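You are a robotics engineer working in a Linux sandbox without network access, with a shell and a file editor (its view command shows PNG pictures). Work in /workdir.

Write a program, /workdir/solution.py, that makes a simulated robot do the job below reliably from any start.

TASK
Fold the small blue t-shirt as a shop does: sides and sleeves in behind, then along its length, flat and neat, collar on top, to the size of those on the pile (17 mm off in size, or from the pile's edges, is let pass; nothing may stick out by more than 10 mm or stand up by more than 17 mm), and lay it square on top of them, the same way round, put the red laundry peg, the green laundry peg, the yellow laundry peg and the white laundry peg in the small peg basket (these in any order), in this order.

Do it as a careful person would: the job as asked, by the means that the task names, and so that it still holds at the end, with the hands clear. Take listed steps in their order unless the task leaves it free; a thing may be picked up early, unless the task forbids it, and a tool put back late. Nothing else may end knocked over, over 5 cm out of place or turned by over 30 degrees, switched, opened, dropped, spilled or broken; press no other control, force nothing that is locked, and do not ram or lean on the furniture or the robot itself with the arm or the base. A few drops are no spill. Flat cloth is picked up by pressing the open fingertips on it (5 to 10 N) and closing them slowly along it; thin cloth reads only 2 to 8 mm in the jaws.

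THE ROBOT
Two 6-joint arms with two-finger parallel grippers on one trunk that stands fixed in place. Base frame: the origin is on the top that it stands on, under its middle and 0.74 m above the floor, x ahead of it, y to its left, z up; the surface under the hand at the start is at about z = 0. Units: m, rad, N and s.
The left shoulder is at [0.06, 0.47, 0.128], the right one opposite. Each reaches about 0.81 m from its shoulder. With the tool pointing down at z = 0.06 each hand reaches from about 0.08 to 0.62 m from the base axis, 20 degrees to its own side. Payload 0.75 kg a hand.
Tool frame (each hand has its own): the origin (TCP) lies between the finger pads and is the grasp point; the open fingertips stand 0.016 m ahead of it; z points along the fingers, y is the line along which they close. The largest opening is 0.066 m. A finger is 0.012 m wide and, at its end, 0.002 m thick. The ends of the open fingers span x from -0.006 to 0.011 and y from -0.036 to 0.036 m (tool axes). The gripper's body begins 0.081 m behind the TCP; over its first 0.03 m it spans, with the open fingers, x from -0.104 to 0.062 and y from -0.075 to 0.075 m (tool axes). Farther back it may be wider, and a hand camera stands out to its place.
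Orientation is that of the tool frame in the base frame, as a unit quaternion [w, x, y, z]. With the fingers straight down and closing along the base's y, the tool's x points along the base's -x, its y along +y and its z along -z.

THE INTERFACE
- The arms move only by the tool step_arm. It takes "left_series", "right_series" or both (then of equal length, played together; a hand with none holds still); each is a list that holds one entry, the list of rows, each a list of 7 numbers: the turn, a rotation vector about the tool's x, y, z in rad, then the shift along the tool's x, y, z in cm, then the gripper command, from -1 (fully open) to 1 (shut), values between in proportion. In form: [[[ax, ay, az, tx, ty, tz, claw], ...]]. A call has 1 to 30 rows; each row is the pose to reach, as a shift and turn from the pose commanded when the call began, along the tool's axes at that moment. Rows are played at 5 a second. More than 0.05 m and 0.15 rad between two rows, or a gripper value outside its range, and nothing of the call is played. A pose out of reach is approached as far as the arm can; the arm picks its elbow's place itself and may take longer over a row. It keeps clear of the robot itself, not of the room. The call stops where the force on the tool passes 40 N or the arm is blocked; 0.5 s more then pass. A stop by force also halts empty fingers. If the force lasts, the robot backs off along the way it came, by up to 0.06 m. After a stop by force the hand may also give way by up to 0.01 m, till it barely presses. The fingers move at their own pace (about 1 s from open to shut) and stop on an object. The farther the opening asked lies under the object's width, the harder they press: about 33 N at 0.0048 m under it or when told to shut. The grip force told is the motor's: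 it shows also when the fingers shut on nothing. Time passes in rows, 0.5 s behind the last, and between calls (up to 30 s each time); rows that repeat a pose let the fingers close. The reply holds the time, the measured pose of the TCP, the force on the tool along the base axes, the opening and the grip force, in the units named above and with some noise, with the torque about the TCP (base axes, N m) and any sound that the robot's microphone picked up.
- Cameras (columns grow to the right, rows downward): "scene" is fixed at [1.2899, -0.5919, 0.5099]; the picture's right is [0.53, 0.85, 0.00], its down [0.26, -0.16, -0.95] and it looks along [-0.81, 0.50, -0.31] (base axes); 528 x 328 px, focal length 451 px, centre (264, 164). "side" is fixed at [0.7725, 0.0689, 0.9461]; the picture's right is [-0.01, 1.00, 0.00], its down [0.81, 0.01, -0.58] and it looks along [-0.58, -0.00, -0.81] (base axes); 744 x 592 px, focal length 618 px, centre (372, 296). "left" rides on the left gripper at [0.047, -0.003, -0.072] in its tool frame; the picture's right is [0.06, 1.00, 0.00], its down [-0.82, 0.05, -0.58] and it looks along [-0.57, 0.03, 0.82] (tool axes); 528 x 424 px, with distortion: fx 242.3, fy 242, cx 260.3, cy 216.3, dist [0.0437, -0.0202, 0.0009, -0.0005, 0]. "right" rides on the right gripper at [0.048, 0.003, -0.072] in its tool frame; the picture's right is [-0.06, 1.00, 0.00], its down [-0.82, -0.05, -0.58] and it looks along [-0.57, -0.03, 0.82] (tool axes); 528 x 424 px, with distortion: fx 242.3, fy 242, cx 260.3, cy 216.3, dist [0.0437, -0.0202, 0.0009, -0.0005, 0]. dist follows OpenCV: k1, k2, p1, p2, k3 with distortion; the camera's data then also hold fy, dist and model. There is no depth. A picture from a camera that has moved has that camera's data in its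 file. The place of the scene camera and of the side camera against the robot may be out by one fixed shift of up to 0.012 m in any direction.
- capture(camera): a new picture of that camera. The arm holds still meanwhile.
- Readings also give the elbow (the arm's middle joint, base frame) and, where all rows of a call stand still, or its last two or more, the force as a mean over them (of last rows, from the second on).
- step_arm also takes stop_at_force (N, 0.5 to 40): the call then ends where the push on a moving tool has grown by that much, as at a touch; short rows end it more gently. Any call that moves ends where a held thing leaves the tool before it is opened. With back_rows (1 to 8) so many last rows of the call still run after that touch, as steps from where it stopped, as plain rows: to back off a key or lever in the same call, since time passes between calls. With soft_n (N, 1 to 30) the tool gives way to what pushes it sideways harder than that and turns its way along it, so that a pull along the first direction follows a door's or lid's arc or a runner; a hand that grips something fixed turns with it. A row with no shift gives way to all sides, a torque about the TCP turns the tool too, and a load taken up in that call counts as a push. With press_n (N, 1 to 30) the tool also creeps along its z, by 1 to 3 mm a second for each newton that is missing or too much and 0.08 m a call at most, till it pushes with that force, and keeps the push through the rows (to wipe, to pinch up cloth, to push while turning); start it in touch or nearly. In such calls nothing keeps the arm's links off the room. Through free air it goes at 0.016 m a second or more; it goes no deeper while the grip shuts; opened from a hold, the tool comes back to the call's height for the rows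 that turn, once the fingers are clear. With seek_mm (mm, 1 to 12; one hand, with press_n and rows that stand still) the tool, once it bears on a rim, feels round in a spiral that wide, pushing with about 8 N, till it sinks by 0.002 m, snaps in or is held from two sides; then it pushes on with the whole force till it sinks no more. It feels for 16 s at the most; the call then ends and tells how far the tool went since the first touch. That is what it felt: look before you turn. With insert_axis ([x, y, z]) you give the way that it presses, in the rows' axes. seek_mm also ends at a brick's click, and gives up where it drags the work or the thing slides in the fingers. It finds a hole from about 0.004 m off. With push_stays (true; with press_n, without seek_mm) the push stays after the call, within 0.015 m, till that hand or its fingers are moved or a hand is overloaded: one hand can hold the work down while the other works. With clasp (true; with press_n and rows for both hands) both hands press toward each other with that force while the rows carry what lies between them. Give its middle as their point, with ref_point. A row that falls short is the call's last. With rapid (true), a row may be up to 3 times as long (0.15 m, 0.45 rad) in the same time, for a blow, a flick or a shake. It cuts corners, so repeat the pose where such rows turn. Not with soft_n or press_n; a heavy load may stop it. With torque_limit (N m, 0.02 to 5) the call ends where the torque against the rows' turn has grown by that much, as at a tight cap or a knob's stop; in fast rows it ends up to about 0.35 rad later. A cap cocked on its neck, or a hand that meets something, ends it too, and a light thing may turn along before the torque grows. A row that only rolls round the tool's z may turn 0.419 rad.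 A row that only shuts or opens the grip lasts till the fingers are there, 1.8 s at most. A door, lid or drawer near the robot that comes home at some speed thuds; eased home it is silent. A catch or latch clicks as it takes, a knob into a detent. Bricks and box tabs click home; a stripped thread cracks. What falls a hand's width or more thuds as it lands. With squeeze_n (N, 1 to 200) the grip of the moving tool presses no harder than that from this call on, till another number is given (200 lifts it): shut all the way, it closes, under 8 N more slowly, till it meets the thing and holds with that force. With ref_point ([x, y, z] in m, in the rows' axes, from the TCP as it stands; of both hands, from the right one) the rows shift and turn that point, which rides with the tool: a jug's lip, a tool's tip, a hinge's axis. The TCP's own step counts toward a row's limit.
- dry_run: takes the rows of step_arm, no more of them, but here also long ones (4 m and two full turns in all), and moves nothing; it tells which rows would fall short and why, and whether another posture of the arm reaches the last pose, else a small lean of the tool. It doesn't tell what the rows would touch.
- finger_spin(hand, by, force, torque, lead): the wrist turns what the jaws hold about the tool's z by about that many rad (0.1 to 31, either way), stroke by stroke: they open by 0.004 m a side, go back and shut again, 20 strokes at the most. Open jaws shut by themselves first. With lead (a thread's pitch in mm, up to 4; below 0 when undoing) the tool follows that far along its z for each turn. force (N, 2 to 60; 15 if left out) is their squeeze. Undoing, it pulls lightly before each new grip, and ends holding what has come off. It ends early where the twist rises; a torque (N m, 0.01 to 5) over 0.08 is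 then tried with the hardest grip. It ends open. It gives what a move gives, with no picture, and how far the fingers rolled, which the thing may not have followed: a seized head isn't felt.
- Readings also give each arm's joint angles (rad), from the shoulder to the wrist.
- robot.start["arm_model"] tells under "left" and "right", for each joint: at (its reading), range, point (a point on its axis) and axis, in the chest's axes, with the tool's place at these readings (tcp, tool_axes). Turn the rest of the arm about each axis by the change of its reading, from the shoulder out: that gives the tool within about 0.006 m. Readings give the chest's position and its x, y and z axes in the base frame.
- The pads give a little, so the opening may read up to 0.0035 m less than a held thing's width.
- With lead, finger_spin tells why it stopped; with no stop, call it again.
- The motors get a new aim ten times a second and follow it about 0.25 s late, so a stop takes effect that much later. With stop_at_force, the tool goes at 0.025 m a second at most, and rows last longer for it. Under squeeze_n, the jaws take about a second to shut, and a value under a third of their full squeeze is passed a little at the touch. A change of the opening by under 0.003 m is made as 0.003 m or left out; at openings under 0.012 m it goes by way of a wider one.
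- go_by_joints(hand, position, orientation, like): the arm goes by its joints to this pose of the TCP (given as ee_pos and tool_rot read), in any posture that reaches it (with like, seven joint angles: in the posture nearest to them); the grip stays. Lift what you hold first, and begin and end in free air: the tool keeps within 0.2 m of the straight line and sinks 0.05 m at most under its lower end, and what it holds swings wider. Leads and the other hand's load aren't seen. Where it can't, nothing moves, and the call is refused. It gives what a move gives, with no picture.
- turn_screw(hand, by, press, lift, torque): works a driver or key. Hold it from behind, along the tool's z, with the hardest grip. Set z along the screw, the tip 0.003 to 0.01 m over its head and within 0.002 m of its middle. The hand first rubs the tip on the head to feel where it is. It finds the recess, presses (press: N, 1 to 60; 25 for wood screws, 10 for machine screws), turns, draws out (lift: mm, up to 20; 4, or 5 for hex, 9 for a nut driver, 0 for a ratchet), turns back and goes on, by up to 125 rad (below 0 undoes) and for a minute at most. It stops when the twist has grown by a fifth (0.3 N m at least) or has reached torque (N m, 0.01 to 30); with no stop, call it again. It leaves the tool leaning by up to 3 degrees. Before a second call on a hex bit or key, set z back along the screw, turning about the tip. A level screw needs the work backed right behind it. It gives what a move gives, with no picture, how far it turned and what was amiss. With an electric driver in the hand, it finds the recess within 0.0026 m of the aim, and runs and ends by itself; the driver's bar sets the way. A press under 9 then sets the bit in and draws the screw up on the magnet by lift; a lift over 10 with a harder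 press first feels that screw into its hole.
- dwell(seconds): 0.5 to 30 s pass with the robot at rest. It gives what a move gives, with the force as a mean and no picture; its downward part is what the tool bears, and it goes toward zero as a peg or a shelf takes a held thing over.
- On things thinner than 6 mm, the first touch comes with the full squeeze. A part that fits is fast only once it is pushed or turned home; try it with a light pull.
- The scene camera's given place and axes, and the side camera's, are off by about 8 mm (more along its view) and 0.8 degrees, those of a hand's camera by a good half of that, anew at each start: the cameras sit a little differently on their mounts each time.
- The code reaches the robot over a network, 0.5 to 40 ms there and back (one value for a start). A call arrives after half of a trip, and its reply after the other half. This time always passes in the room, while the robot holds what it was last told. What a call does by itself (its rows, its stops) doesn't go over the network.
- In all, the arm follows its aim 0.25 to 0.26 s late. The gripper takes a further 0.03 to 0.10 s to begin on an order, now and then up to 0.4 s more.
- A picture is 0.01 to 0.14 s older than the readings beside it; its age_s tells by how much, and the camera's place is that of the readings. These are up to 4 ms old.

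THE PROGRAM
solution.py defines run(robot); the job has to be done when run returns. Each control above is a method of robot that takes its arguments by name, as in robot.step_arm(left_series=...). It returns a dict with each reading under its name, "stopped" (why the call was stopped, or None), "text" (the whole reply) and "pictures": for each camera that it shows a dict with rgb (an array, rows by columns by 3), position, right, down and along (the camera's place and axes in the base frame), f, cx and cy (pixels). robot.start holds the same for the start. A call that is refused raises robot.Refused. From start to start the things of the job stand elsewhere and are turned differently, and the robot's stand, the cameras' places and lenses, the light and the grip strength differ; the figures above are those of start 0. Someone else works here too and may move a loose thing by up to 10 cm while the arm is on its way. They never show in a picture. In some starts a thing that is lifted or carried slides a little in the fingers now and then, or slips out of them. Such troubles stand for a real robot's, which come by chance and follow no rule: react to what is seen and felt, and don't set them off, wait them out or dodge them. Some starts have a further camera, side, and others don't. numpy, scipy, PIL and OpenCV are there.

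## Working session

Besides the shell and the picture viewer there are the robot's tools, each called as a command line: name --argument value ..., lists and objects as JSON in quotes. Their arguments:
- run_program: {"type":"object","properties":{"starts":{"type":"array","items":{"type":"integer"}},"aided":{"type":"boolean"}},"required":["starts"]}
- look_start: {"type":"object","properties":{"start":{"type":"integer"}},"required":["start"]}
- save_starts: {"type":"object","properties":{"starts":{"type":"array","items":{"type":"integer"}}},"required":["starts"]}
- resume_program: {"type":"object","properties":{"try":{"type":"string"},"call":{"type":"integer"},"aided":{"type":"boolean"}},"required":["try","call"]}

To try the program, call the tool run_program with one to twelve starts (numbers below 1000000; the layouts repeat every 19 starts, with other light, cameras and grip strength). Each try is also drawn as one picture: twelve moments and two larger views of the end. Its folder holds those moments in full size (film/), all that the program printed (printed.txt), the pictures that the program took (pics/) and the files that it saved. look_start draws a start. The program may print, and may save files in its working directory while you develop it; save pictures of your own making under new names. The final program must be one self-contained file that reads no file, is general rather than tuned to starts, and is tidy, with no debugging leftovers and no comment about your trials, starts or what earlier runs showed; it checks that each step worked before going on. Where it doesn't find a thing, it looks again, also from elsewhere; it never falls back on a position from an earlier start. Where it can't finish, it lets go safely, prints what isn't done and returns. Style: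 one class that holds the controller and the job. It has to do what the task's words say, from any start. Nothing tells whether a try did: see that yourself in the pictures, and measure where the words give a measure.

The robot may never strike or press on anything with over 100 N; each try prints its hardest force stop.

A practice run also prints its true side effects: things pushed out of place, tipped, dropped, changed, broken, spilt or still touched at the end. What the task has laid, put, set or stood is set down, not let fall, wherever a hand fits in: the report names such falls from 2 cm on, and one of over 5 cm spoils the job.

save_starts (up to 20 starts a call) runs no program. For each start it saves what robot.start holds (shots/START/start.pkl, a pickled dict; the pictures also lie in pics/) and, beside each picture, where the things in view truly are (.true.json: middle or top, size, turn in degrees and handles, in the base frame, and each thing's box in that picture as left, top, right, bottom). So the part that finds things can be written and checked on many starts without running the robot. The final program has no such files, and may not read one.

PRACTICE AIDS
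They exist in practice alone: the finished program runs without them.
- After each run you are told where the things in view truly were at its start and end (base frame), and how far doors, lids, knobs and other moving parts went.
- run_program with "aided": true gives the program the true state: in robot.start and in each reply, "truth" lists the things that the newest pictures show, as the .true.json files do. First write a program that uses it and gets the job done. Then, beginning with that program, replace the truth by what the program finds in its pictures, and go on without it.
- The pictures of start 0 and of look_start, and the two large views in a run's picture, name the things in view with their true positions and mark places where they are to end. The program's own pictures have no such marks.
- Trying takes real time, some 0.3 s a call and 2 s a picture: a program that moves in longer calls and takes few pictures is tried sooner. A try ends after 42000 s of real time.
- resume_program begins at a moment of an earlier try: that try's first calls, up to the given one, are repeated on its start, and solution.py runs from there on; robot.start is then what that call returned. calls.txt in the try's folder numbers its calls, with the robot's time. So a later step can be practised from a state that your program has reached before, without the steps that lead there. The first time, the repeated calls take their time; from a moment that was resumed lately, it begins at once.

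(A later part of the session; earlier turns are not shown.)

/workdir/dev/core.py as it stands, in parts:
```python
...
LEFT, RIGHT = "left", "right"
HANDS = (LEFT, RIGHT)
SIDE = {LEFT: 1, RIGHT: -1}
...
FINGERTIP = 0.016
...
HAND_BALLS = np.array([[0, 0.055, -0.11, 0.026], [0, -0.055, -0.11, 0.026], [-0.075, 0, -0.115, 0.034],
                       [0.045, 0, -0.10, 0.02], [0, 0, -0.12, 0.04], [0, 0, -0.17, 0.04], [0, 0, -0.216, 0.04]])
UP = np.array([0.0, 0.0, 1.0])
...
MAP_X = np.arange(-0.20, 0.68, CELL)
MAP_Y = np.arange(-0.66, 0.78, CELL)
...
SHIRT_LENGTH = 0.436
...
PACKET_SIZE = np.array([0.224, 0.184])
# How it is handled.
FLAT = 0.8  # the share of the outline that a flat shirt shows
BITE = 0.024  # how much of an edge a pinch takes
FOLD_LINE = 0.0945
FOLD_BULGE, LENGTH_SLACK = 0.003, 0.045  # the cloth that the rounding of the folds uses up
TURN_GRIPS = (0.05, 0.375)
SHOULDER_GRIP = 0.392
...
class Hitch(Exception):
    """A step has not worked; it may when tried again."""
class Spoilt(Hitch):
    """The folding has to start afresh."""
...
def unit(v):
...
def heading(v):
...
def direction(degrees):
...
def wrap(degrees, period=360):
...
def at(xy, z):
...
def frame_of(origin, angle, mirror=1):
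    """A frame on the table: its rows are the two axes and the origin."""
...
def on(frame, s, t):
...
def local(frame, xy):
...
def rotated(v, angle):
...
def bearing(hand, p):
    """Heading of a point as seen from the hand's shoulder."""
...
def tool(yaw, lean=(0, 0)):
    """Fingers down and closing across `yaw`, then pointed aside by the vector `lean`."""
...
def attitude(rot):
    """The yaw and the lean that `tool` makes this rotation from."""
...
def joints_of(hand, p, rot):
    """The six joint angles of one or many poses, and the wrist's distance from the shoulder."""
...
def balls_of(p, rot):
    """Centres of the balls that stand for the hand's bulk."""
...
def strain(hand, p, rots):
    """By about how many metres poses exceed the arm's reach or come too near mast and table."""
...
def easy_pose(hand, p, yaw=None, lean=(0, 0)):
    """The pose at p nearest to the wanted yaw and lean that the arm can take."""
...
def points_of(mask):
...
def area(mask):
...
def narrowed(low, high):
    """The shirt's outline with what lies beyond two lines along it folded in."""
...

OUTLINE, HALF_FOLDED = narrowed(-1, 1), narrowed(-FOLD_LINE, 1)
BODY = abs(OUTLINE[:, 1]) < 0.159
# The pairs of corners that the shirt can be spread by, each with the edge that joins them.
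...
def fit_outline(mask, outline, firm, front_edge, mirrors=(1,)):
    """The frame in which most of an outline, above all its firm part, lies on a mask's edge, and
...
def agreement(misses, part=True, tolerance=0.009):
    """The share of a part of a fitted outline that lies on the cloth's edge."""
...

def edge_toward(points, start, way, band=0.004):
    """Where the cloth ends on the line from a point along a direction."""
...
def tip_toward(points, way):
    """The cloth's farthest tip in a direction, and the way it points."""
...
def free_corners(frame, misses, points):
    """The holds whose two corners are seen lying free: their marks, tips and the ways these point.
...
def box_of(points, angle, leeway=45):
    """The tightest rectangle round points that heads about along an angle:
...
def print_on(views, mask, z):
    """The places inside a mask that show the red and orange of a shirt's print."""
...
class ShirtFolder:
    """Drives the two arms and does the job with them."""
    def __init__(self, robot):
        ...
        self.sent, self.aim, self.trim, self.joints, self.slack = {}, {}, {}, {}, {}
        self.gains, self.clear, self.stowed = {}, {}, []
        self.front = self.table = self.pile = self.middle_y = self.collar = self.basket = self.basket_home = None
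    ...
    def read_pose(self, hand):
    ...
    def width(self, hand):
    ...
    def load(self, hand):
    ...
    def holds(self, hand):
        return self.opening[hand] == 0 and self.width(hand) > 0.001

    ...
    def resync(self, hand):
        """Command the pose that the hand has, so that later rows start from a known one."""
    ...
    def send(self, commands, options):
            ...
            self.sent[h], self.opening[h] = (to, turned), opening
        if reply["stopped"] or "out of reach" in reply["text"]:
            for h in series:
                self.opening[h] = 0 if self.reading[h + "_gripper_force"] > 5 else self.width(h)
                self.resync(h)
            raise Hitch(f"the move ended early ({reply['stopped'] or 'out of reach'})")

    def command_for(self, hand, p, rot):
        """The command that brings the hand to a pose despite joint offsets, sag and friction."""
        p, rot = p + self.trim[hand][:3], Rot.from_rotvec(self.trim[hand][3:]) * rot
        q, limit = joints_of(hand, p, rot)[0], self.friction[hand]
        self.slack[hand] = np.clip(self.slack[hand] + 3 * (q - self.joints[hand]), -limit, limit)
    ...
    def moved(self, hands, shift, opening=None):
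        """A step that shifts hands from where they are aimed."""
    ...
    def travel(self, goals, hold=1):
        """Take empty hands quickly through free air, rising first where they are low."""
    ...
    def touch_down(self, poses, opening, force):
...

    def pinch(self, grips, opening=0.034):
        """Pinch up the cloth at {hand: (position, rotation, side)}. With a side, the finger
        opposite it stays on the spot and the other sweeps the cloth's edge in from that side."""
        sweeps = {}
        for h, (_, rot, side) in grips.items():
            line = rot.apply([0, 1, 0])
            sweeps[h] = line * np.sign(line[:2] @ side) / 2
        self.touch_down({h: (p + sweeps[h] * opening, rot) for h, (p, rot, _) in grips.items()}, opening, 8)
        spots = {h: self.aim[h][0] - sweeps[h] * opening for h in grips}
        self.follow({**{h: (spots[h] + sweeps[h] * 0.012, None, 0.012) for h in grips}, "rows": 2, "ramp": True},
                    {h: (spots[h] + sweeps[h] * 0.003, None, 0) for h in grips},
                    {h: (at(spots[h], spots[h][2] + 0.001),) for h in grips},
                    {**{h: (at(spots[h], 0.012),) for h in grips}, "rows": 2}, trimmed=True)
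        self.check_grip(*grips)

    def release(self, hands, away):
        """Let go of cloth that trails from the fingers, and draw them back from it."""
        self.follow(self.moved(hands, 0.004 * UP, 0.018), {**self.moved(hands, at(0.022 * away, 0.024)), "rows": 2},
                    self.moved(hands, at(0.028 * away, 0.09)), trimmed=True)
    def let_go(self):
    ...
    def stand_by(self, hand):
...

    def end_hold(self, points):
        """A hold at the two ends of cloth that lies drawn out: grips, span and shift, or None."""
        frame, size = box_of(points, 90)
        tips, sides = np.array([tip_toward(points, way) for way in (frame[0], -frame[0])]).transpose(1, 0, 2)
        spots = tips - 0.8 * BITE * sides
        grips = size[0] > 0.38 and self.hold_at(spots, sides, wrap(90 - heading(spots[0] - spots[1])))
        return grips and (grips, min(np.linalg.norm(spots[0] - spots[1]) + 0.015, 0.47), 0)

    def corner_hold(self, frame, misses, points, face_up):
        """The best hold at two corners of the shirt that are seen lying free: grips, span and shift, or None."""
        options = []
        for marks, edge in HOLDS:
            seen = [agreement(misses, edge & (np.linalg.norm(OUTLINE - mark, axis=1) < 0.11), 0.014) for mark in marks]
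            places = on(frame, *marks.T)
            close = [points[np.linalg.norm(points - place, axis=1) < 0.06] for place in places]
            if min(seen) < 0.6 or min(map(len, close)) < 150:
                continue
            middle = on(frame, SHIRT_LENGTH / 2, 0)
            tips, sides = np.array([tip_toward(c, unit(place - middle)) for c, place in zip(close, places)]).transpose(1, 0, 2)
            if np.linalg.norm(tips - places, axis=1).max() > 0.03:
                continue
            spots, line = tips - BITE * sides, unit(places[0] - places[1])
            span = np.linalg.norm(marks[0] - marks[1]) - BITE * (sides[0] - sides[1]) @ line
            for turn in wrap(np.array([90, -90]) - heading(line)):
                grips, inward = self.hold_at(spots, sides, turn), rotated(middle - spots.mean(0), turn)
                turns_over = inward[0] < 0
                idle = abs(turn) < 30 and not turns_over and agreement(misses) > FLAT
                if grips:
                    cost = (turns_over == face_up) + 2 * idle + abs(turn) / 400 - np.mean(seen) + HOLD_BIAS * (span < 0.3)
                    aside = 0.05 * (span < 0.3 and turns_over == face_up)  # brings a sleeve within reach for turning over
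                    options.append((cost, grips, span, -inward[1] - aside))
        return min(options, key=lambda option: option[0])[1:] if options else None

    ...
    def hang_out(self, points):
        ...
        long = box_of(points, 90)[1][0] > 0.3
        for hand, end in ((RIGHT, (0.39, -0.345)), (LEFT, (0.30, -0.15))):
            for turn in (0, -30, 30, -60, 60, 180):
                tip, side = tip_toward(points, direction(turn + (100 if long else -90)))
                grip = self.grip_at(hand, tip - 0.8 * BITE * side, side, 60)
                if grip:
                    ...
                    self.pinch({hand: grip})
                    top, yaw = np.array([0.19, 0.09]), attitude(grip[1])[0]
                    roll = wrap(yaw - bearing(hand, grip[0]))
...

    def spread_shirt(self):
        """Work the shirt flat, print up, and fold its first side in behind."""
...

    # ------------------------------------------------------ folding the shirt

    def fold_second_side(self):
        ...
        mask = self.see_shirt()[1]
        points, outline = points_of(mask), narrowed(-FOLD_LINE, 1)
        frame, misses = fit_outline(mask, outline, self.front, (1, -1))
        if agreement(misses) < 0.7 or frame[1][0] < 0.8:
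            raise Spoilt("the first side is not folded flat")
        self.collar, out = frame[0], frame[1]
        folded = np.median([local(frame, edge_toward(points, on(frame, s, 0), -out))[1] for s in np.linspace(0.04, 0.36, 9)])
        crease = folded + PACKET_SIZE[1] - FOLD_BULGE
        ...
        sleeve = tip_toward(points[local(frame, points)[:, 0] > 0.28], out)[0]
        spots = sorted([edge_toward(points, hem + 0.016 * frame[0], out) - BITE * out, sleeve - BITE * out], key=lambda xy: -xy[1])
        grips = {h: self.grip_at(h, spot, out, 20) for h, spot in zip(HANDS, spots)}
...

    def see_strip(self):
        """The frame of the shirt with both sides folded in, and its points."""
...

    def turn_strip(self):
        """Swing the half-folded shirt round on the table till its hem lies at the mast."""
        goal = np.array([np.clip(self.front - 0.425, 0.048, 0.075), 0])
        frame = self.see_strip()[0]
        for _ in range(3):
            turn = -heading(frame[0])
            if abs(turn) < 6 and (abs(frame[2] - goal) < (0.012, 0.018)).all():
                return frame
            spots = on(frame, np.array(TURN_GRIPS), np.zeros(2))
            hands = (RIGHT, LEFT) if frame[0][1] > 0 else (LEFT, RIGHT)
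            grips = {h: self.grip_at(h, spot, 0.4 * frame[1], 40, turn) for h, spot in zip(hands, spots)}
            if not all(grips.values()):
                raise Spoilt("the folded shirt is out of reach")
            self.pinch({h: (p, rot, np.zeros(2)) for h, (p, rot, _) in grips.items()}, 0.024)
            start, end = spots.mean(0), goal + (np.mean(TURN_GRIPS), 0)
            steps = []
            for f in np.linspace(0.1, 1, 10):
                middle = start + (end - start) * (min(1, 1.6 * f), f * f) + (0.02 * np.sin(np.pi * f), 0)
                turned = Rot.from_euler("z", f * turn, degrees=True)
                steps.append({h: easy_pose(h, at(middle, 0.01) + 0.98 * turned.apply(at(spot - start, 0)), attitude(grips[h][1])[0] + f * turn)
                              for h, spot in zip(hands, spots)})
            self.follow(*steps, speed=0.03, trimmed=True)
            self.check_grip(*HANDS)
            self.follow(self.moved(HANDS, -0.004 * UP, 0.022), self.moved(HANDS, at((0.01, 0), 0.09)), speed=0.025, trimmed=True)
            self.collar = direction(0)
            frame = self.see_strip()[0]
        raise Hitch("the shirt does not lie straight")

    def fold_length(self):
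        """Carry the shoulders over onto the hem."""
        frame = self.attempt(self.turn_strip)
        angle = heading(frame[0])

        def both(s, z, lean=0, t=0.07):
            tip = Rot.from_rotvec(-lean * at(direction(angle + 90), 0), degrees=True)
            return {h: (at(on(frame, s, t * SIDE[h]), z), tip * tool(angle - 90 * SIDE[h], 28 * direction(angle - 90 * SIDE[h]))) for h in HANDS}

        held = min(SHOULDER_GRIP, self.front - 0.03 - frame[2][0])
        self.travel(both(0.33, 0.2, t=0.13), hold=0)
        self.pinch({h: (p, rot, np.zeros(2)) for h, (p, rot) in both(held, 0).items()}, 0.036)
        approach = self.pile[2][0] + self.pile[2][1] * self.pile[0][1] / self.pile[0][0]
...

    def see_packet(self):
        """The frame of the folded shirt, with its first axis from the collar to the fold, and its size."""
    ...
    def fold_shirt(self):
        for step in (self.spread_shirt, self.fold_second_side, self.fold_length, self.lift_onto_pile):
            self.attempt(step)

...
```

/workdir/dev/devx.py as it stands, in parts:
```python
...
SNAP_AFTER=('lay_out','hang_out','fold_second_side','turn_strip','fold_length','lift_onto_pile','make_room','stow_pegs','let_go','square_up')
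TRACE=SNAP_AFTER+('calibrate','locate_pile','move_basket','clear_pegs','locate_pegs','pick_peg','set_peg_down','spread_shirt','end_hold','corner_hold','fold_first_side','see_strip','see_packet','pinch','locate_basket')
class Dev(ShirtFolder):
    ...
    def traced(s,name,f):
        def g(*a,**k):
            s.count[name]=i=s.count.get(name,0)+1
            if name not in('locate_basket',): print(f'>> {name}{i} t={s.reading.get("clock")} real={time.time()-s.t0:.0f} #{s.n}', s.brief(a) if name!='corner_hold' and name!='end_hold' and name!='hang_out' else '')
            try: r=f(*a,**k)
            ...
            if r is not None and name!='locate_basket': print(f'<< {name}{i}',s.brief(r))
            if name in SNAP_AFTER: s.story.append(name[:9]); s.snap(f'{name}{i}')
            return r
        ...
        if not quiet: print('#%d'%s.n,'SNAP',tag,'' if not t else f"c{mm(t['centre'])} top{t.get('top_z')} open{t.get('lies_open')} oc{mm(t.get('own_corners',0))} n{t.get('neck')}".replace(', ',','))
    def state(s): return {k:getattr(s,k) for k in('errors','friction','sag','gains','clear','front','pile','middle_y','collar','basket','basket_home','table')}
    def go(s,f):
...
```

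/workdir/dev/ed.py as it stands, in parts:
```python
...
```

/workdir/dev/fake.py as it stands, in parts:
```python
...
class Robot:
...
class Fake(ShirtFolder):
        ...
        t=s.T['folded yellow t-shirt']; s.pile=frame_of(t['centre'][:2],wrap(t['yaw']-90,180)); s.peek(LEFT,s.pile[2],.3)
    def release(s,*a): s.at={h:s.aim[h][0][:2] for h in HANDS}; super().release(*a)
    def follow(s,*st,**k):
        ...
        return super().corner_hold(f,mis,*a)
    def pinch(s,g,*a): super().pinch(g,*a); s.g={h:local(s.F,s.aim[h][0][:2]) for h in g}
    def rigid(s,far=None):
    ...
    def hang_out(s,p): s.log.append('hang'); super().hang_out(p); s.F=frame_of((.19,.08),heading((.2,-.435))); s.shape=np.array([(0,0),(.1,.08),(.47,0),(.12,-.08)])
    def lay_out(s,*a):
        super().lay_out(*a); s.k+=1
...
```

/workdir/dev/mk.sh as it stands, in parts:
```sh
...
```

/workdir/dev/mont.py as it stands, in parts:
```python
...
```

```bash
cd /workdir/dev; python - <<'EOF'
from off import *
def show(h,p,q):
    rot=Rot.from_quat([*q[1:],q[0]]); p=np.array(p)+FINGERTIP*rot.apply(UP); b=balls_of(p,rot); print(p,np.hypot(b[:,0],b[:,1])-HAND_BALLS[:,3],b[:,2],strain(h,p,rot),joints_of(h,p,rot))
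show(LEFT,[0.1007, 0.0661, 0.0507],[0.381, 0.675, 0.628, 0.069]); show(LEFT,[0.0919, -0.0022, 0.0252],[0.043, 0.917, 0.396, 0.027])
for x in (.1,.12,.14):
  for lean in (38,30,20):
    rot=Rot.from_rotvec(-lean*at(direction(90),0),degrees=True)*tool(-90,28*direction(-90)); print(x,lean,'%.3f'%strain(LEFT,np.array([x,.06,.028]),rot),rot.apply(UP),end='; ')
  print()
EOF
grep -A1 TEXT ../runs/022_start48/log.txt | head -1 | cut -c200-420
```

```text
[0.11  0.059 0.039] [0.117 0.076 0.016 0.135 0.078 0.093 0.112] [0.15  0.083 0.149 0.092 0.124 0.159 0.191] 0.02941300806028388 (array([-1.798,  1.163, -1.979,  1.179,  0.785, -1.05 ]), np.float64(0.33277556120381685))
[ 0.093 -0.003  0.009] [0.103 0.034 0.026 0.101 0.043 0.039 0.036] [0.124 0.113 0.123 0.109 0.129 0.178 0.224] 0.018538687968884346 (array([-1.538,  0.878, -1.362,  0.095,  1.028,  0.742]), np.float64(0.47083978203824384))
0.1 38 0.042 [ 0.544 -0.469 -0.696]; 0.1 30 0.022 [ 0.441 -0.469 -0.765]; 0.1 20 0.007 [ 0.302 -0.469 -0.83 ]; 
0.12 38 0.033 [ 0.544 -0.469 -0.696]; 0.12 30 0.009 [ 0.441 -0.469 -0.765]; 0.12 20 0.000 [ 0.302 -0.469 -0.83 ]; 
0.14 38 0.019 [ 0.544 -0.469 -0.696]; 0.14 30 0.000 [ 0.441 -0.469 -0.765]; 0.14 20 0.000 [ 0.302 -0.469 -0.83 ]; 
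ft_gripper_force: 6.8 left_joint angles: [1.798, 0.211, 0.0, 2.176, -1.178, 0.784, 1.047] left_elbow: [0.033, 0.352, 0.4091] left hand out of reach, approached as far as the arm can: row 20 (row 20: the arm
```

```bash
cd /workdir/dev; python - <<'EOF'
from ed import *
sub(A,("FLAT = 0.8  # the share of the outline that a flat shirt shows\n","MOST_MOVES = 20\n"),("FOLD_LINE = 0.0945","FOLD_LINE = 0.092"))
sub(B,("OUTLINE, HALF_FOLDED = narrowed(-1, 1), narrowed(-FOLD_LINE, 1)\nBODY = abs(OUTLINE[:, 1]) < 0.159",
"OUTLINE, HALF_FOLDED = narrowed(-1, 1), narrowed(-0.098, 1)\nBODY, OPEN_SIDE = abs(OUTLINE[:, 1]) < 0.159, HALF_FOLDED[:, 1] > -0.06"),
("def edge_toward(",'''def half_folded(mask, front_edge):
    """The frame of a shirt that lies flat with its near side folded over, or None."""
    frame, misses = fit_outline(mask, HALF_FOLDED, OPEN_SIDE, front_edge, (1, -1))
    fold = misses[(HALF_FOLDED[:, 1] < -0.09) & (abs(HALF_FOLDED[:, 0] - 0.19) < 0.17)]
    flat = agreement(misses, OPEN_SIDE, 0.012) > 0.78 and frame[1][0] > 0.8
    return frame if flat and abs(fold).max() < 0.022 and np.ptp(fold) < 0.022 else None


def edge_toward('''))
sub(C,("self.width(hand) > 0.001","self.width(hand) > 0.0005"),
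("self.gains, self.clear, self.stowed = {}, {}, []","self.gains, self.clear, self.stowed, self.deeper = {}, {}, [], 0"),
('''        if reply["stopped"] or "out of reach" in reply["text"]:
            for h in series:
                self.opening[h] = 0 if self.reading[h + "_gripper_force"] > 5 else self.width(h)
                self.resync(h)
            raise Hitch(f"the move ended early ({reply['stopped'] or 'out of reach'})")
''','''        if reply["stopped"] or "out of reach" in reply["text"]:
            short = max(np.linalg.norm(self.sent[h][0] - self.read_pose(h)[0]) for h in series)
            aims = dict(self.aim)
            for h in series:
                self.resync(h)
            if reply["stopped"] or short > 0.03:
                self.opening.update({h: 0 if self.reading[h + "_gripper_force"] > 5 else self.width(h) for h in series})
                raise Hitch(f"the move ended early ({reply['stopped'] or 'out of reach'})")
            self.aim = aims
'''))
between(C,"    def pinch(","    def release(",'''    def pinch(self, grips, opening=0.034):
        """Pinch up the cloth at {hand: (position, rotation, side)}. With a side, the finger
        opposite it stays on the spot and the other sweeps the cloth's edge in from that side."""
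        sweeps = {}
        for h, (_, rot, side) in grips.items():
            line = rot.apply([0, 1, 0])
            sweeps[h] = line * np.sign(line[:2] @ side) / 2
        self.touch_down({h: (p + sweeps[h] * opening, rot) for h, (p, rot, _) in grips.items()}, opening, 8)
        spots = {h: self.aim[h][0] - sweeps[h] * opening for h in grips}
        rows = 4 if any(map(np.any, sweeps.values())) else 1
        self.follow({**{h: (spots[h] + sweeps[h] * 0.013, None, 0.013) for h in grips}, "rows": rows, "ramp": True},
                    {h: (spots[h] + sweeps[h] * 0.004, None, 0) for h in grips},
                    {**{h: (spots[h] + 0.004 * UP,) for h in grips}, "rows": 2},
                    {**{h: (at(spots[h], 0.012),) for h in grips}, "rows": 2}, trimmed=True)
        self.deeper = 0 if all(map(self.holds, grips)) else min(self.deeper + 0.008, 0.016)
        self.check_grip(*grips)

''')
between(D,"    def end_hold(","    def lay_out(",'''    def end_hold(self, points):
        """A hold at the two ends of cloth that lies drawn out: grips, span and shift, or None."""
        frame, size = box_of(points, 90)
        tips, sides = np.array([tip_toward(points, way) for way in (frame[0], -frame[0])]).transpose(1, 0, 2)
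        spots = tips - (BITE + self.deeper) * sides
        grips = size[0] > 0.38 and self.hold_at(spots, sides, wrap(90 - heading(spots[0] - spots[1])))
        return grips and (grips, min(np.linalg.norm(spots[0] - spots[1]) + 0.015, 0.465 - 2 * self.deeper), 0)

    def corner_holds(self, frame, misses, points, face_up):
        """The best hold at the hem and the best at a side, where their corners lie free."""
        options, middle, bite = [], on(frame, SHIRT_LENGTH / 2, 0), BITE + self.deeper
        for marks, tips, sides in free_corners(frame, misses, points):
            spots, line = tips - bite * sides, unit(tips[0] - tips[1])
            span = np.linalg.norm(marks[0] - marks[1]) - bite * (sides[0] - sides[1]) @ line
            for turn in wrap(np.array([90, -90]) - heading(line)):
                grips, inward = self.hold_at(spots, sides, turn), rotated(middle - spots.mean(0), turn)
                ends_face_down = (inward[0] < 0) == face_up
                if grips:
                    options.append((ends_face_down + abs(turn) / 400, "side" if marks[1, 0] else "hem", (grips, span, -inward[1])))
        return {kind: hold for _, kind, hold in sorted(options, key=lambda option: -option[0])}

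    def fold_line_hold(self, frame, outs):
        """A hold on the fold line of one of these sides. Laid out by it, the shirt
        turns over, and that side comes to lie on what was its underside."""
        for out in sorted(outs, key=lambda v: -v[0]):
            spots, turn = on(frame, np.array([0.017, 0.39]), np.zeros(2)) + FOLD_LINE * out, -heading(out)
            grips = self.hold_at(spots, (0.5 * out, 0.5 * out), turn)
            if grips:
                return {h: (p, rot, np.zeros(2)) for h, (p, rot, _) in grips.items()}, 0.377, -0.015 * rotated(frame[0], turn)[1]
        return None

''')
sub(D,("(RIGHT, (0.39, -0.345))","(RIGHT, (0.385, -0.315))"),("tip - 0.8 * BITE * side","tip - (BITE + self.deeper) * side"),("top, yaw = np.array([0.19, 0.09])","top, yaw = np.array([0.19, 0.10])"))
between(D,"    def spread_shirt(","    # ------------------------------------------------------ folding",'''    def next_hold(self, mask, face_up, history):
        """The kind of hold that brings the shirt on from how it lies, and the hold; None if it has to be hung anew."""
        points, holds = points_of(mask), {}
        if area(mask) > 0.075:
            frame, misses = fit_outline(mask, OUTLINE, BODY, self.front)
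            if history[-1] == "hem" and agreement(misses, BODY) > 0.9:
                holds["fold"] = self.fold_line_hold(frame, (frame[1], -frame[1]))
            holds.update(self.corner_holds(frame, misses, points, face_up))
        if history[-1] == "tip":
            holds["ends"] = self.end_hold(points)
        for kind in ("fold", "hem", "side", "ends"):
            if holds.get(kind) and history[-2:] != [kind, kind]:
                return kind, holds[kind]
        return "tip", None

    def spread_shirt(self):
        """Work the shirt flat, till it lies print down with its first side folded in."""
        history = [None]
        for _ in range(MOST_MOVES):
            views, mask = self.see_shirt()
            face_up = len(print_on(views, mask, 0.004)) > 60
            frame = half_folded(mask, self.front) if history[-1] == "fold" else None
            if frame is not None and not face_up:
                return
            hold = frame is not None and self.fold_line_hold(frame, [frame[1]])
            kind, hold = ("fold", hold) if hold else self.next_hold(mask, face_up, history)
            try:
                if kind == "tip":
                    self.hang_out(points_of(mask))
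                else:
                    self.pinch(hold[0], 0.03 if kind == "fold" else 0.034)
                    self.lay_out(*hold[1:], min(0.125, self.front - 0.355) if kind == "fold" else 0.082)
                history.append(kind)
            except Hitch as hitch:
                print(f"spread_shirt: {hitch}")
                self.let_go()
        raise Spoilt("the shirt does not come flat")

''')
sub(D,('''        points, outline = points_of(mask), narrowed(-FOLD_LINE, 1)
        frame, misses = fit_outline(mask, outline, self.front, (1, -1))
        if agreement(misses) < 0.7 or frame[1][0] < 0.8:
''','''        points, frame = points_of(mask), half_folded(mask, self.front)
        if frame is None:
'''),("edge_toward(points, hem + 0.016 * frame[0], out) - BITE * out, sleeve - BITE * out]","edge_toward(points, hem + 0.016 * frame[0], out) - bite * out, sleeve - bite * out]"),
("        self.collar, out = frame[0], frame[1]\n","        self.collar, out, bite = frame[0], frame[1], BITE + self.deeper\n"))
between(D,"    def turn_strip(","    def see_packet(",'''    def turn_strip(self):
        """Swing the half-folded shirt round on the table till its hem lies at the mast."""
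        goal = np.array([np.clip(self.front - 0.455, 0.054, 0.075), 0])
        frame = self.see_strip()[0]
        for _ in range(3):
            turn = -heading(frame[0])
            if abs(turn) < 6 and (abs(frame[2] - goal) < (0.012, 0.018)).all():
                return frame
            spots = on(frame, np.array(self.turn_grips), np.zeros(2))
            hands = (RIGHT, LEFT) if frame[0][1] > 0 else (LEFT, RIGHT)
            grips = {h: self.grip_at(h, spot, 0.4 * frame[1], 40, turn) for h, spot in zip(hands, spots)}
            if not all(grips.values()):
                raise Spoilt("the folded shirt is out of reach")
            if self.slide:
                self.touch_down({h: grip[:2] for h, grip in grips.items()}, 0.024, 6)
            else:
                self.pinch({h: (p, rot, np.zeros(2)) for h, (p, rot, _) in grips.items()}, 0.024)
            start, end = spots.mean(0), goal + (np.mean(self.turn_grips), 0)
            steps = []
            for f in np.linspace(0.1, 1, 10):
                middle = start + (end - start) * (min(1, 1.6 * f), f * f) + (0.02 * np.sin(np.pi * f), 0)
                turned = Rot.from_euler("z", f * turn, degrees=True)
                steps.append({h: easy_pose(h, at(middle, self.aim[h][0][2] if self.slide else 0.01) + (1 if self.slide else 0.98) * turned.apply(at(spot - start, 0)),
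                                           attitude(grips[h][1])[0] + f * turn) for h, spot in zip(hands, spots)})
            self.collar = direction(heading(frame[0]) + turn / 2)
            if self.slide:
                self.follow(*steps, speed=0.02, trimmed=True, press_n=4)
                self.follow(self.moved(HANDS, 0.09 * UP), trimmed=True)
                for h in HANDS:
                    self.resync(h)
            else:
                self.follow(*steps, speed=0.03, trimmed=True)
                self.check_grip(*HANDS)
                self.follow(self.moved(HANDS, -0.004 * UP, 0.022), self.moved(HANDS, at((0.01, 0), 0.09)), speed=0.025, trimmed=True)
            self.collar = direction(0)
            self.slide = False
            frame = self.see_strip()[0]
        raise Hitch("the shirt does not lie straight")

    def fold_length(self):
        """Carry the shoulders over onto the hem."""
        frame = self.attempt(self.turn_strip)
        angle, points = heading(frame[0]), self.see_strip()[1]

        def both(s, z, lean=0, t=0.07):
            tip = Rot.from_rotvec(-lean * at(direction(angle + 90), 0), degrees=True)
            return {h: (at(on(frame, s, t * SIDE[h]), z), tip * tool(angle - 90 * SIDE[h], 28 * direction(angle - 90 * SIDE[h]))) for h in HANDS}

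        edges = np.array([edge_toward(points, on(frame, 0.3, t), frame[0]) for t in (-0.07, 0.07)])
        self.travel(both(0.33, 0.2, t=0.13), hold=0)
        if self.by_edge and edges[:, 0].max() + 0.016 < self.front:
            held = local(frame, edges)[:, 0].mean() - 0.02
            self.pinch({h: (p, rot, frame[0]) for h, (p, rot) in both(held, 0).items()}, 0.032)
        else:
            held = min(SHOULDER_GRIP, self.front - 0.03 - frame[2][0])
            self.pinch({h: (p, rot, np.zeros(2)) for h, (p, rot) in both(held, 0).items()}, 0.036)
        approach = self.pile[2][0] + self.pile[2][1] * self.pile[0][1] / self.pile[0][0]
        pulled = held + np.clip(approach - 0.067, 0.15, 0.175) - frame[2][0]
        end = pulled - 2 * held + 2 * SHIRT_LENGTH - 2 * PACKET_SIZE[0] - LENGTH_SLACK
        last = np.interp(on(frame, end, 0)[0], (0.11, 0.16), (25, 38))
        arc = ((0.065, 0.08, 0.4), (0.22, 0.12, 0.65), (0.475, 0.13, 0.9), (0.755, 0.10, 1), (0.91, 0.06, 1), (1, 0.028, 1))
        self.follow({**both(pulled, 0.035, 8), "speed": 0.025}, *(both(pulled + f * (end - pulled), z, share * last) for f, z, share in arc),
                    speed=0.03, trimmed=True)
        self.check_grip(*HANDS)
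        self.follow(self.moved(HANDS, 0.002 * UP, 0.022), {**both(end - 0.022, 0.05, last, 0.082), "rows": 2},
                    both(end - 0.022, 0.12, last, 0.12), both(0.16, 0.22, 10, 0.2), trimmed=True)
        self.collar = -frame[0]

''')
sub(D,("    def see_strip(self):","    slide, by_edge, turn_grips = False, False, TURN_GRIPS\n\n    def see_strip(self):"),
('''        for step in (self.spread_shirt, self.fold_second_side, self.fold_length, self.lift_onto_pile):
            self.attempt(step)''','''        self.spread_shirt()
        for step in (self.fold_second_side, self.fold_length, self.lift_onto_pile):
            self.attempt(step)'''))
sub('devx.py',("'end_hold','corner_hold','fold_first_side',","'next_hold','fold_line_hold',"),("name!='corner_hold' and name!='end_hold' and name!='hang_out'","name not in('next_hold','hang_out')"),
("if name in SNAP_AFTER: s.story.append(name[:9]); s.snap(f'{name}{i}')","if name=='next_hold': s.story.append(r[0])\n            if name in SNAP_AFTER:\n                if name not in('lay_out','hang_out','let_go'): s.story.append(name[:8])\n                s.snap(f'{name}{i}')"),
("    def state(s):",'''    def close_views(s,tag,spot,hand=LEFT):
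        s.put(cam='mark',tag=tag)
        own=bearing(hand,spot); yaw=own if hand==RIGHT or spot[1]<.25 else 0
        for d in ((0,0),(.07,0),(0.03,.07),(0.03,-.07)): s.peek(hand,spot+rotated(np.array(d),yaw),.25,yaw)
        s.put(cam='mark',tag='end'); s.snap(tag); t=s.T['small blue t-shirt']; y=s.T.get('folded yellow t-shirt')
        if y and spot[1]>.25: print('ONPILE',tag,mm(local(frame_of(y['centre'][:2],y['yaw']-90),np.array(t['corners'])[:,:2])),'top',t['top_z'],'yellow',y['centre'],y['yaw'])
        else: print('CORNERS',tag,mm(t['corners']),'top',t['top_z'])
    def state(s):'''))
EOF
bash mk.sh; cat > ../solution.py <<'EOF'
import sys; sys.path.insert(0,'/workdir/dev')
from devx import *
class X(Dev):
    stepwise=None
    def follow(s,*steps,**k):
        if s.stepwise and len(steps)==7:
            for i,g in enumerate(((0,),(1,2),(3,4),(5,6))): super().follow(*[steps[j] for j in g],**k); s.snap(f'{s.stepwise}{i}')
        else: super().follow(*steps,**k)
    def fold_length(s):
        s.stepwise='L'; super().fold_length(); s.stepwise=None
        f,size=s.see_packet(); s.stand_by(RIGHT); s.close_views('packet',f[2])
        if s.start%3==0:
            for t in (.06,-.06):
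                s.touch_down({LEFT:easy_pose(LEFT,at(on(f,-size[0]/2+.045,t),.012),heading(f[0])-90)},.03,8); s.follow({LEFT:(None,)},hold=3,trimmed=True); s.follow(s.moved([LEFT],.08*UP),trimmed=True)
            s.close_views('patted',f[2])
    def lift_onto_pile(s):
        super().lift_onto_pile(); s.close_views('stack',s.pile[2])
def run(robot):
    c=X(robot); c.slide=c.start%2==1; c.by_edge=c.start//2%2==1
    if c.slide: c.turn_grips=(.045,.405)
    def job(): c.calibrate(); c.make_room(); c.fold_shirt()
    c.go(job)
EOF
sed -n 1,60p fake.py
```

```text
1366 core.py
"""kinematic dry run of the job over the 19 layouts with scripted cloth"""
import sys,json,glob,traceback; sys.path.insert(0,'/workdir/dev')
import core; from core import *
np.set_printoptions(precision=3,suppress=True,linewidth=200)
from off import cell,mont
ims=[]
def truth(n):
    T={}
    for f in glob.glob(f'/workdir/shots/{n}/pics/*.true.json'):
        d=json.load(open(f)); d=d if isinstance(d,list) else next(v for v in d.values() if isinstance(v,list))
        for t in d:
            if 'centre' in t: T[t['name']]=t
    T.setdefault('folded yellow t-shirt',dict(centre=[.27+.005*n,.56-.012*n,0],yaw=90+[-30,18,0][n%3]))
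    return T
class Robot:
    class Refused(Exception): pass
    def __init__(s):
        s.P={LEFT:(np.array([.396,.469,.19]),tool(0)),RIGHT:(np.array([.28,-.31,.34]),tool(0))}; s.w={h:.066 for h in HANDS}; s.held=.003; s.clock=0; s.worst={}; s.where={}; s.tag=''; s.start=s.reply()
    def reply(s):
        r=dict(stopped=None,text='',clock=s.clock)
        for h in HANDS:
            p,rot=s.P[h]; x,y,z,w=rot.as_quat(); low=p[2]-abs(rot.apply([0,1,0])[2])*s.w[h]/2
            r.update({h+'_ee_pos':p-FINGERTIP*rot.apply(UP),h+'_tool_rot':np.array([w,x,y,z]),h+'_gripper_width':s.w[h],h+'_gripper_force':0,h+'_ft_force':np.array([0,0,max(0,2500*(.003-low))]),h+'_joint angles':np.zeros(7)})
        return r
    def go_by_joints(s,**k): return s.reply()
    def step_arm(s,rapid=False,stop_at_force=None,**k):
        for key,(rows,) in k.items():
            h=key[:-7]; p0,r0=s.P[h]; t0=p0-FINGERTIP*r0.apply(UP); last=np.zeros(6); assert len(rows)<=30
            for row in rows:
                row=np.array(row); sc=3 if rapid else 1
                assert np.linalg.norm(row[3:6]-last[3:])<=5*sc,('shift',s.tag); assert (Rot.from_rotvec(last[:3]).inv()*Rot.from_rotvec(row[:3])).magnitude()<=.15*sc,('turn',s.tag); last=row[:6]
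                rot=r0*Rot.from_rotvec(row[:3]); p=t0+r0.apply(row[3:6]/100)+FINGERTIP*rot.apply(UP); s.check(h,p,rot)
            s.P[h]=p,rot; s.w[h]=max(s.held,(1-row[6])*.033)
        s.clock+=len(rows)*.2+.5
        if min(np.linalg.norm(a-b)-ra-rb for a,ra in zip(balls_of(*s.P[LEFT]),HAND_BALLS[:,3]) for b,rb in zip(balls_of(*s.P[RIGHT]),HAND_BALLS[:,3]))<.01: s.worst[s.tag,'both','hands']=1
        return s.reply()
    def check(s,h,p,rot):
        for k,v in limits(h,p,rot).items():
            if v>s.worst.get((s.tag,h[0],k),0): s.worst[s.tag,h[0],k]=round(float(v),3); s.where[s.tag,h[0],k]=np.round(p,2).tolist(),np.round(stance_of(h,p,rot)).tolist()
def limits(h,p,rot):
    q,span=joints_of(h,p,rot); B=balls_of(p,rot); R=HAND_BALLS[:,3]; w,sh=B[-1,:2],SHOULDER[h][:2]; f=np.clip(-(w-sh)@sh/((w-sh)@(w-sh)),0,1)
    return dict(span=span-.59,near=.18-span,pitchlo=.15-q[4],pitchhi=q[4]-2.17,twist=abs(q[3])-2.2,roll=abs(q[5])-2.98,mast=(R+.028-np.hypot(B[:,0],B[:,1])).max(),arm=.06-np.linalg.norm(sh+f*(w-sh)),table=(R-B[:,2]).max(),
                basket=((R+.053-B[:,2])*(np.linalg.norm(B[:,:2]-BASKET_PARK,axis=1)<.095+R*.7)).max())
def poly(P):
    m=np.zeros((len(MAP_X),len(MAP_Y)),np.uint8); cv2.fillPoly(m,[np.round((P-(MAP_X[0],MAP_Y[0]))/CELL)[:,::-1].astype(np.int32)],1); return m>0
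class Fake(ShirtFolder):
    def __init__(s,n):
        s.n=n; s.T=truth(n); super().__init__(Robot()); s.friction={h:np.zeros(6)+1e-9 for h in HANDS}; s.sag={h:np.zeros(6) for h in HANDS}; s.log=[]
        s.pegs={c:(np.array(s.T[c+' laundry peg']['centre'][:2]),s.T[c+' laundry peg']['yaw']) for c in PEG_COLOURS}; s.bk=np.array(s.T['small peg basket']['centre'][:2])
        s.F=frame_of(s.T['small blue t-shirt']['centre'][:2],0); s.shape=np.array([(0,-.11),(.04,-.1),(.12,0),(.05,.1),(-.08,.03)]); s.up=n%2==0; s.k=0
        core.find_peg=lambda pic,c,*a: s.pegs[c]; core.mosaic=lambda *a: np.zeros((len(MAP_X),len(MAP_Y),3),np.uint8); core.find_basket=lambda *a: s.bk.copy(); core.print_on=lambda *a: [0]*500*s.up
    def attempt(s,step,*a,**k):
        old=s.robot.tag; s.robot.tag=step.__name__
        try: return step(*a)
        finally: s.robot.tag=old
    def look(s,h): return None
    def calibrate(s): s.front=[.466,.5,.535][s.n%3]; s.table=(MAP_X[:,None]<s.front+.03)&(MAP_Y>-.56); s.travel({h:viewpoint(h,*STAND_BY) for h in HANDS})
    def locate_pile(s):
        t=s.T['folded yellow t-shirt']; s.pile=frame_of(t['centre'][:2],wrap(t['yaw']-90,180)); s.peek(LEFT,s.pile[2],.3)
    def release(s,*a): s.at={h:s.aim[h][0][:2] for h in HANDS}; super().release(*a)
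```

```bash
cd /workdir/dev; sed -n 61,120p fake.py | cut -c1-260; cat > t.py <<'EOF'
from m import *
D=pickle.load(open('d22.pkl','rb')); last=None
c=ShirtFolder.__new__(ShirtFolder); c.deeper=0
for d in D:
    mask=np.unpackbits(d['mask'])[:len(MAP_X)*len(MAP_Y)].reshape(len(MAP_X),-1)>0
    if area(mask)<.075 or int(d['name'][3:])>12: continue
    c.__dict__.update(d['st']); fr,mi=fit_outline(mask,OUTLINE,BODY,c.front)
    k,h=c.next_hold(mask,d['nprint']>60,[None,'hem' if abs(heading(fr[0]))<15 and agreement(mi,BODY)>.8 else 'ends'])
    hf=half_folded(mask,c.front)
    print(('\n' if d['name'][:2]!=last else '')+f"{d['name']} {k}{'' if hf is None else ' HALF%d'%bool(c.fold_line_hold(hf,[hf[1]]))}",end='|'); last=d['name'][:2]
EOF
python t.py
```

```text
    def follow(s,*st,**k):
        if s.robot.tag=='move_basket' and s.opening[RIGHT]==0: s.bk=s.aim[RIGHT][0][:2]-.078*direction(20)
        super().follow(*st,**k)
        if s.robot.tag=='turn_strip' and s.opening[RIGHT]==0 and .009<s.aim[RIGHT][0][2]<.011: s.at={h:s.aim[h][0][:2] for h in HANDS}; s.rigid()
    def pick_peg(s,c,*a): s.c=c; s.robot.held=.016; return super().pick_peg(c,*a)
    def set_peg_down(s,held,spot,angle,**k): super().set_peg_down(held,spot,angle,**k); s.pegs[s.c]=(spot,angle); s.robot.held=.003
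    def see_shirt(s,z=0):
        s.survey(); m=poly(on(s.F,*s.shape.T))&s.table; i=np.dstack([m*200]*3).astype(np.uint8); ims.append(i); return None,m
    def corner_hold(s,f,mis,*a):
        for xy,e in zip(on(f,*OUTLINE.T),mis): cv2.circle(ims[-1],cell(xy),3,(0,255,0) if abs(e)<.009 else (0,0,255),-1)
        return super().corner_hold(f,mis,*a)
    def pinch(s,g,*a): super().pinch(g,*a); s.g={h:local(s.F,s.aim[h][0][:2]) for h in g}
    def rigid(s,far=None):
        a,b=s.g[LEFT],s.g[RIGHT]; A,B=s.at[LEFT],s.at[RIGHT]; old=np.linalg.det(s.F[:2])
        for m in ([round(old)] if far is None else (1,-1)):
            F=frame_of((0,0),heading(A-B)-m*heading(a-b),m); F[2]=(A+B)/2-on(F,*(a+b)/2)
            if far is None or on(F,*far)[0]>(A+B)[0]/2: break
        s.up^=bool(m!=round(old)); s.F=F
    def hang_out(s,p): s.log.append('hang'); super().hang_out(p); s.F=frame_of((.19,.08),heading((.2,-.435))); s.shape=np.array([(0,0),(.1,.08),(.47,0),(.12,-.08)])
    def lay_out(s,*a):
        super().lay_out(*a); s.k+=1
        if s.k==1:
            s.log.append('ends'); m=1 if s.n%4<2 else -1
            if s.n%5<3: s.g={LEFT:np.array([.01,.145]),RIGHT:np.array([.33,-.21])}; s.shape=np.vstack([SHIRT[:10],[(.22,-.12)]])
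            else: s.g={LEFT:np.array([.33,.21]),RIGHT:np.array([.33,-.21])}; s.shape=np.clip(SHIRT,-1,(.35,1))
            if m<0: s.g={LEFT:s.g[RIGHT],RIGHT:s.g[LEFT]}
            s.rigid((.335,.232) if s.n%5<3 else (0,0))
        else: s.log.append({True:'hem',False:'side' if max(g[0] for g in s.g.values())<.36 else 'fold'}[bool(max(g[0] for g in s.g.values())<.1)]); s.rigid((.218,0)); s.shape=SHIRT
    def fold_first_side(s,f):
        ok=super().fold_first_side(f)
        if ok: s.shape=narrowed(-.0945,1)*(1,-np.sign(s.g[LEFT][1]))
        return ok
    def fold_second_side(s): super().fold_second_side(); s.shape=narrowed(-.092,.092)
    def fold_length(s):
        super().fold_length(); e=s.ends; s.F=frame_of((e-.044,0),0); s.shape=np.array([(0,-.092),(0,.092),(.224,.092),(.224,-.092)]); s.log.append(f'packet x {e-.044:.3f}')
    def check_grip(s,*h): s.ends=s.aim[LEFT][0][0]; super().check_grip(*h)
if __name__=='__main__':
  for n in (map(int,sys.argv[1:]) if sys.argv[1:] else range(19)):
    c=Fake(n)
    try: c.do_job()
    except Exception as e: print(n,'FAIL',repr(e),traceback.extract_tb(e.__traceback__)[-1].lineno)
    print(n,'front',c.front,'t',round(c.robot.clock),*c.log,'|',*[f'{k[0][:6]}.{k[1]}.{k[2]} {v} {c.robot.where.get(k)}'.replace(', ',',').replace('.0,',',') for k,v in c.robot.worst.items() if v>.005])
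  mont([cv2.resize(i[100:,180:700],None,fx=.3,fy=.3,interpolation=cv2.INTER_AREA) for i in ims[:40]],10,'a.png')

38-5 side|38-7 side|38-9 hem|38-11 hem|38-12 fold|
39-3 side|39-5 hem|39-6 hem|39-7 fold|39-8 side HALF1|
40-4 tip|40-8 tip|40-9 tip|40-10 tip|40-11 hem|40-12 fold|
41-5 tip|41-6 side|41-7 side|41-8 hem|41-9 fold|41-10 fold|41-11 fold|41-12 fold|
43-5 tip|
44-3 side|44-5 hem|44-6 hem|44-7 tip|
45-3 side|
46-3 side|46-5 side|46-7 hem|46-8 hem|46-9 fold|46-10 fold|46-11 fold|46-12 fold|
47-3 hem|47-4 fold|47-5 hem|47-6 fold|47-7 hem|47-8 tip|47-10 side|47-11 side|
48-3 side|48-4 hem|48-5 fold|48-6 side HALF1|48-7 tip|48-8 tip|
49-3 hem|49-4 hem|49-5 hem|49-6 side|49-8 side|49-10 hem|49-11 fold|49-12 side|
```

```bash
cd /workdir/dev; cat > t.py <<'EOF'
from m import *
D=pickle.load(open('d22.pkl','rb'))
for d in D:
    if d['name'] not in ('39-8','48-6','49-12','44-7'): continue
    mask=np.unpackbits(d['mask'])[:len(MAP_X)*len(MAP_Y)].reshape(len(MAP_X),-1)>0
    frame, misses = fit_outline(mask, HALF_FOLDED, OPEN_SIDE, d['st']['front'], (1, -1))
    fold = misses[(HALF_FOLDED[:, 1] < -0.09) & (abs(HALF_FOLDED[:, 0] - 0.19) < 0.17)]
    print(d['name'],agreement(misses, OPEN_SIDE, 0.012),fold.min(),fold.max(),' '.join('%d'%(1000*m) for m in misses[::5]))
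print(' '.join('%d,%d'%tuple(100*p) for p in HALF_FOLDED[::5]))
EOF
python t.py; sed -i 's/def step_arm(s,rapid=False,stop_at_force=None,/def step_arm(s,rapid=False,stop_at_force=None,press_n=None,/' fake.py; python - <<'EOF'
import sys; sys.path.insert(0,'/workdir/dev')
from fake import *
for n in range(6):
    c=Fake(n); c.calibrate(); c.locate_pile(); c.middle_y=0; c.F=frame_of((.2,-.21),90); c.shape=narrowed(-.092,.092); c.collar=direction(90); c.by_edge=True; c.slide=n>2
    if c.slide:
        c.turn_grips=(.045,.405); c.robot.tag='slide'; ss=c.see_strip; k=[0]
        def see():
            k[0]+=1
            if k[0]>1: c.F=frame_of((np.clip(c.front - 0.455, 0.054, 0.075),0),0)
            return ss()
        c.see_strip=see
    c.fold_length(); print(n,c.front,c.log,[f'{k[0][:6]}.{k[1]}.{k[2]} {v} {c.robot.where.get(k)}' for k,v in c.robot.worst.items() if v>.005])
EOF
```

```text
39-8 0.896551724137931 -0.013571343214131644 -0.009176700611327592 6 0 0 -1 0 2 6 0 -2 0 -6 -3 4 9 12 10 7 19 1 -10 -13 -11 -10 -12 -13 -13 -12 -10 -9 -3 -2 0 2 0 0 1
44-7 0.7068965517241379 -0.015600139208322403 -0.00237250245021481 19 -15 -27 -15 -11 -10 -10 5 -20 -20 -13 -6 1 3 7 1 9 12 4 -6 -2 -3 -2 -5 -6 -6 -7 -9 -14 -7 -1 2 2 3 5 13
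48-6 0.8275862068965517 -0.005423361882561474 0.0050021359590206775 4 -1 -1 0 3 2 0 -3 -16 -17 -3 0 4 6 11 2 13 17 5 1 -5 0 2 4 4 4 3 0 -1 2 2 1 1 0 0 0
49-12 0.8706896551724138 -0.013547680332522564 0.009559030790353234 21 0 -1 0 2 1 3 2 -7 -5 -3 -2 3 7 11 10 7 19 -1 -14 -13 -7 -1 1 6 8 9 6 4 -2 -4 -2 1 2 4 14
0,15 4,15 8,15 12,15 16,15 20,15 24,15 25,17 28,19 31,21 34,21 36,18 38,15 40,11 42,7 43,4 42,0 43,-3 42,-7 39,-9 35,-9 31,-9 27,-9 23,-9 19,-9 15,-9 11,-9 7,-9 3,-9 0,-9 0,-5 0,-1 0,2 0,6 0,10 0,14
0 0.466 ['packet x 0.128'] []
1 0.5 ['packet x 0.102'] []
2 0.535 ['packet x 0.077'] []
3 0.466 ['packet x 0.128'] []
4 0.5 ['packet x 0.102'] []
5 0.535 ['packet x 0.102'] []
```

```bash
cd /workdir/dev; sed -i 's/np.ptp(fold) < 0.022/np.ptp(fold) < 0.028/' parts/b_vis.py; bash mk.sh
```

```text
1366 core.py
```

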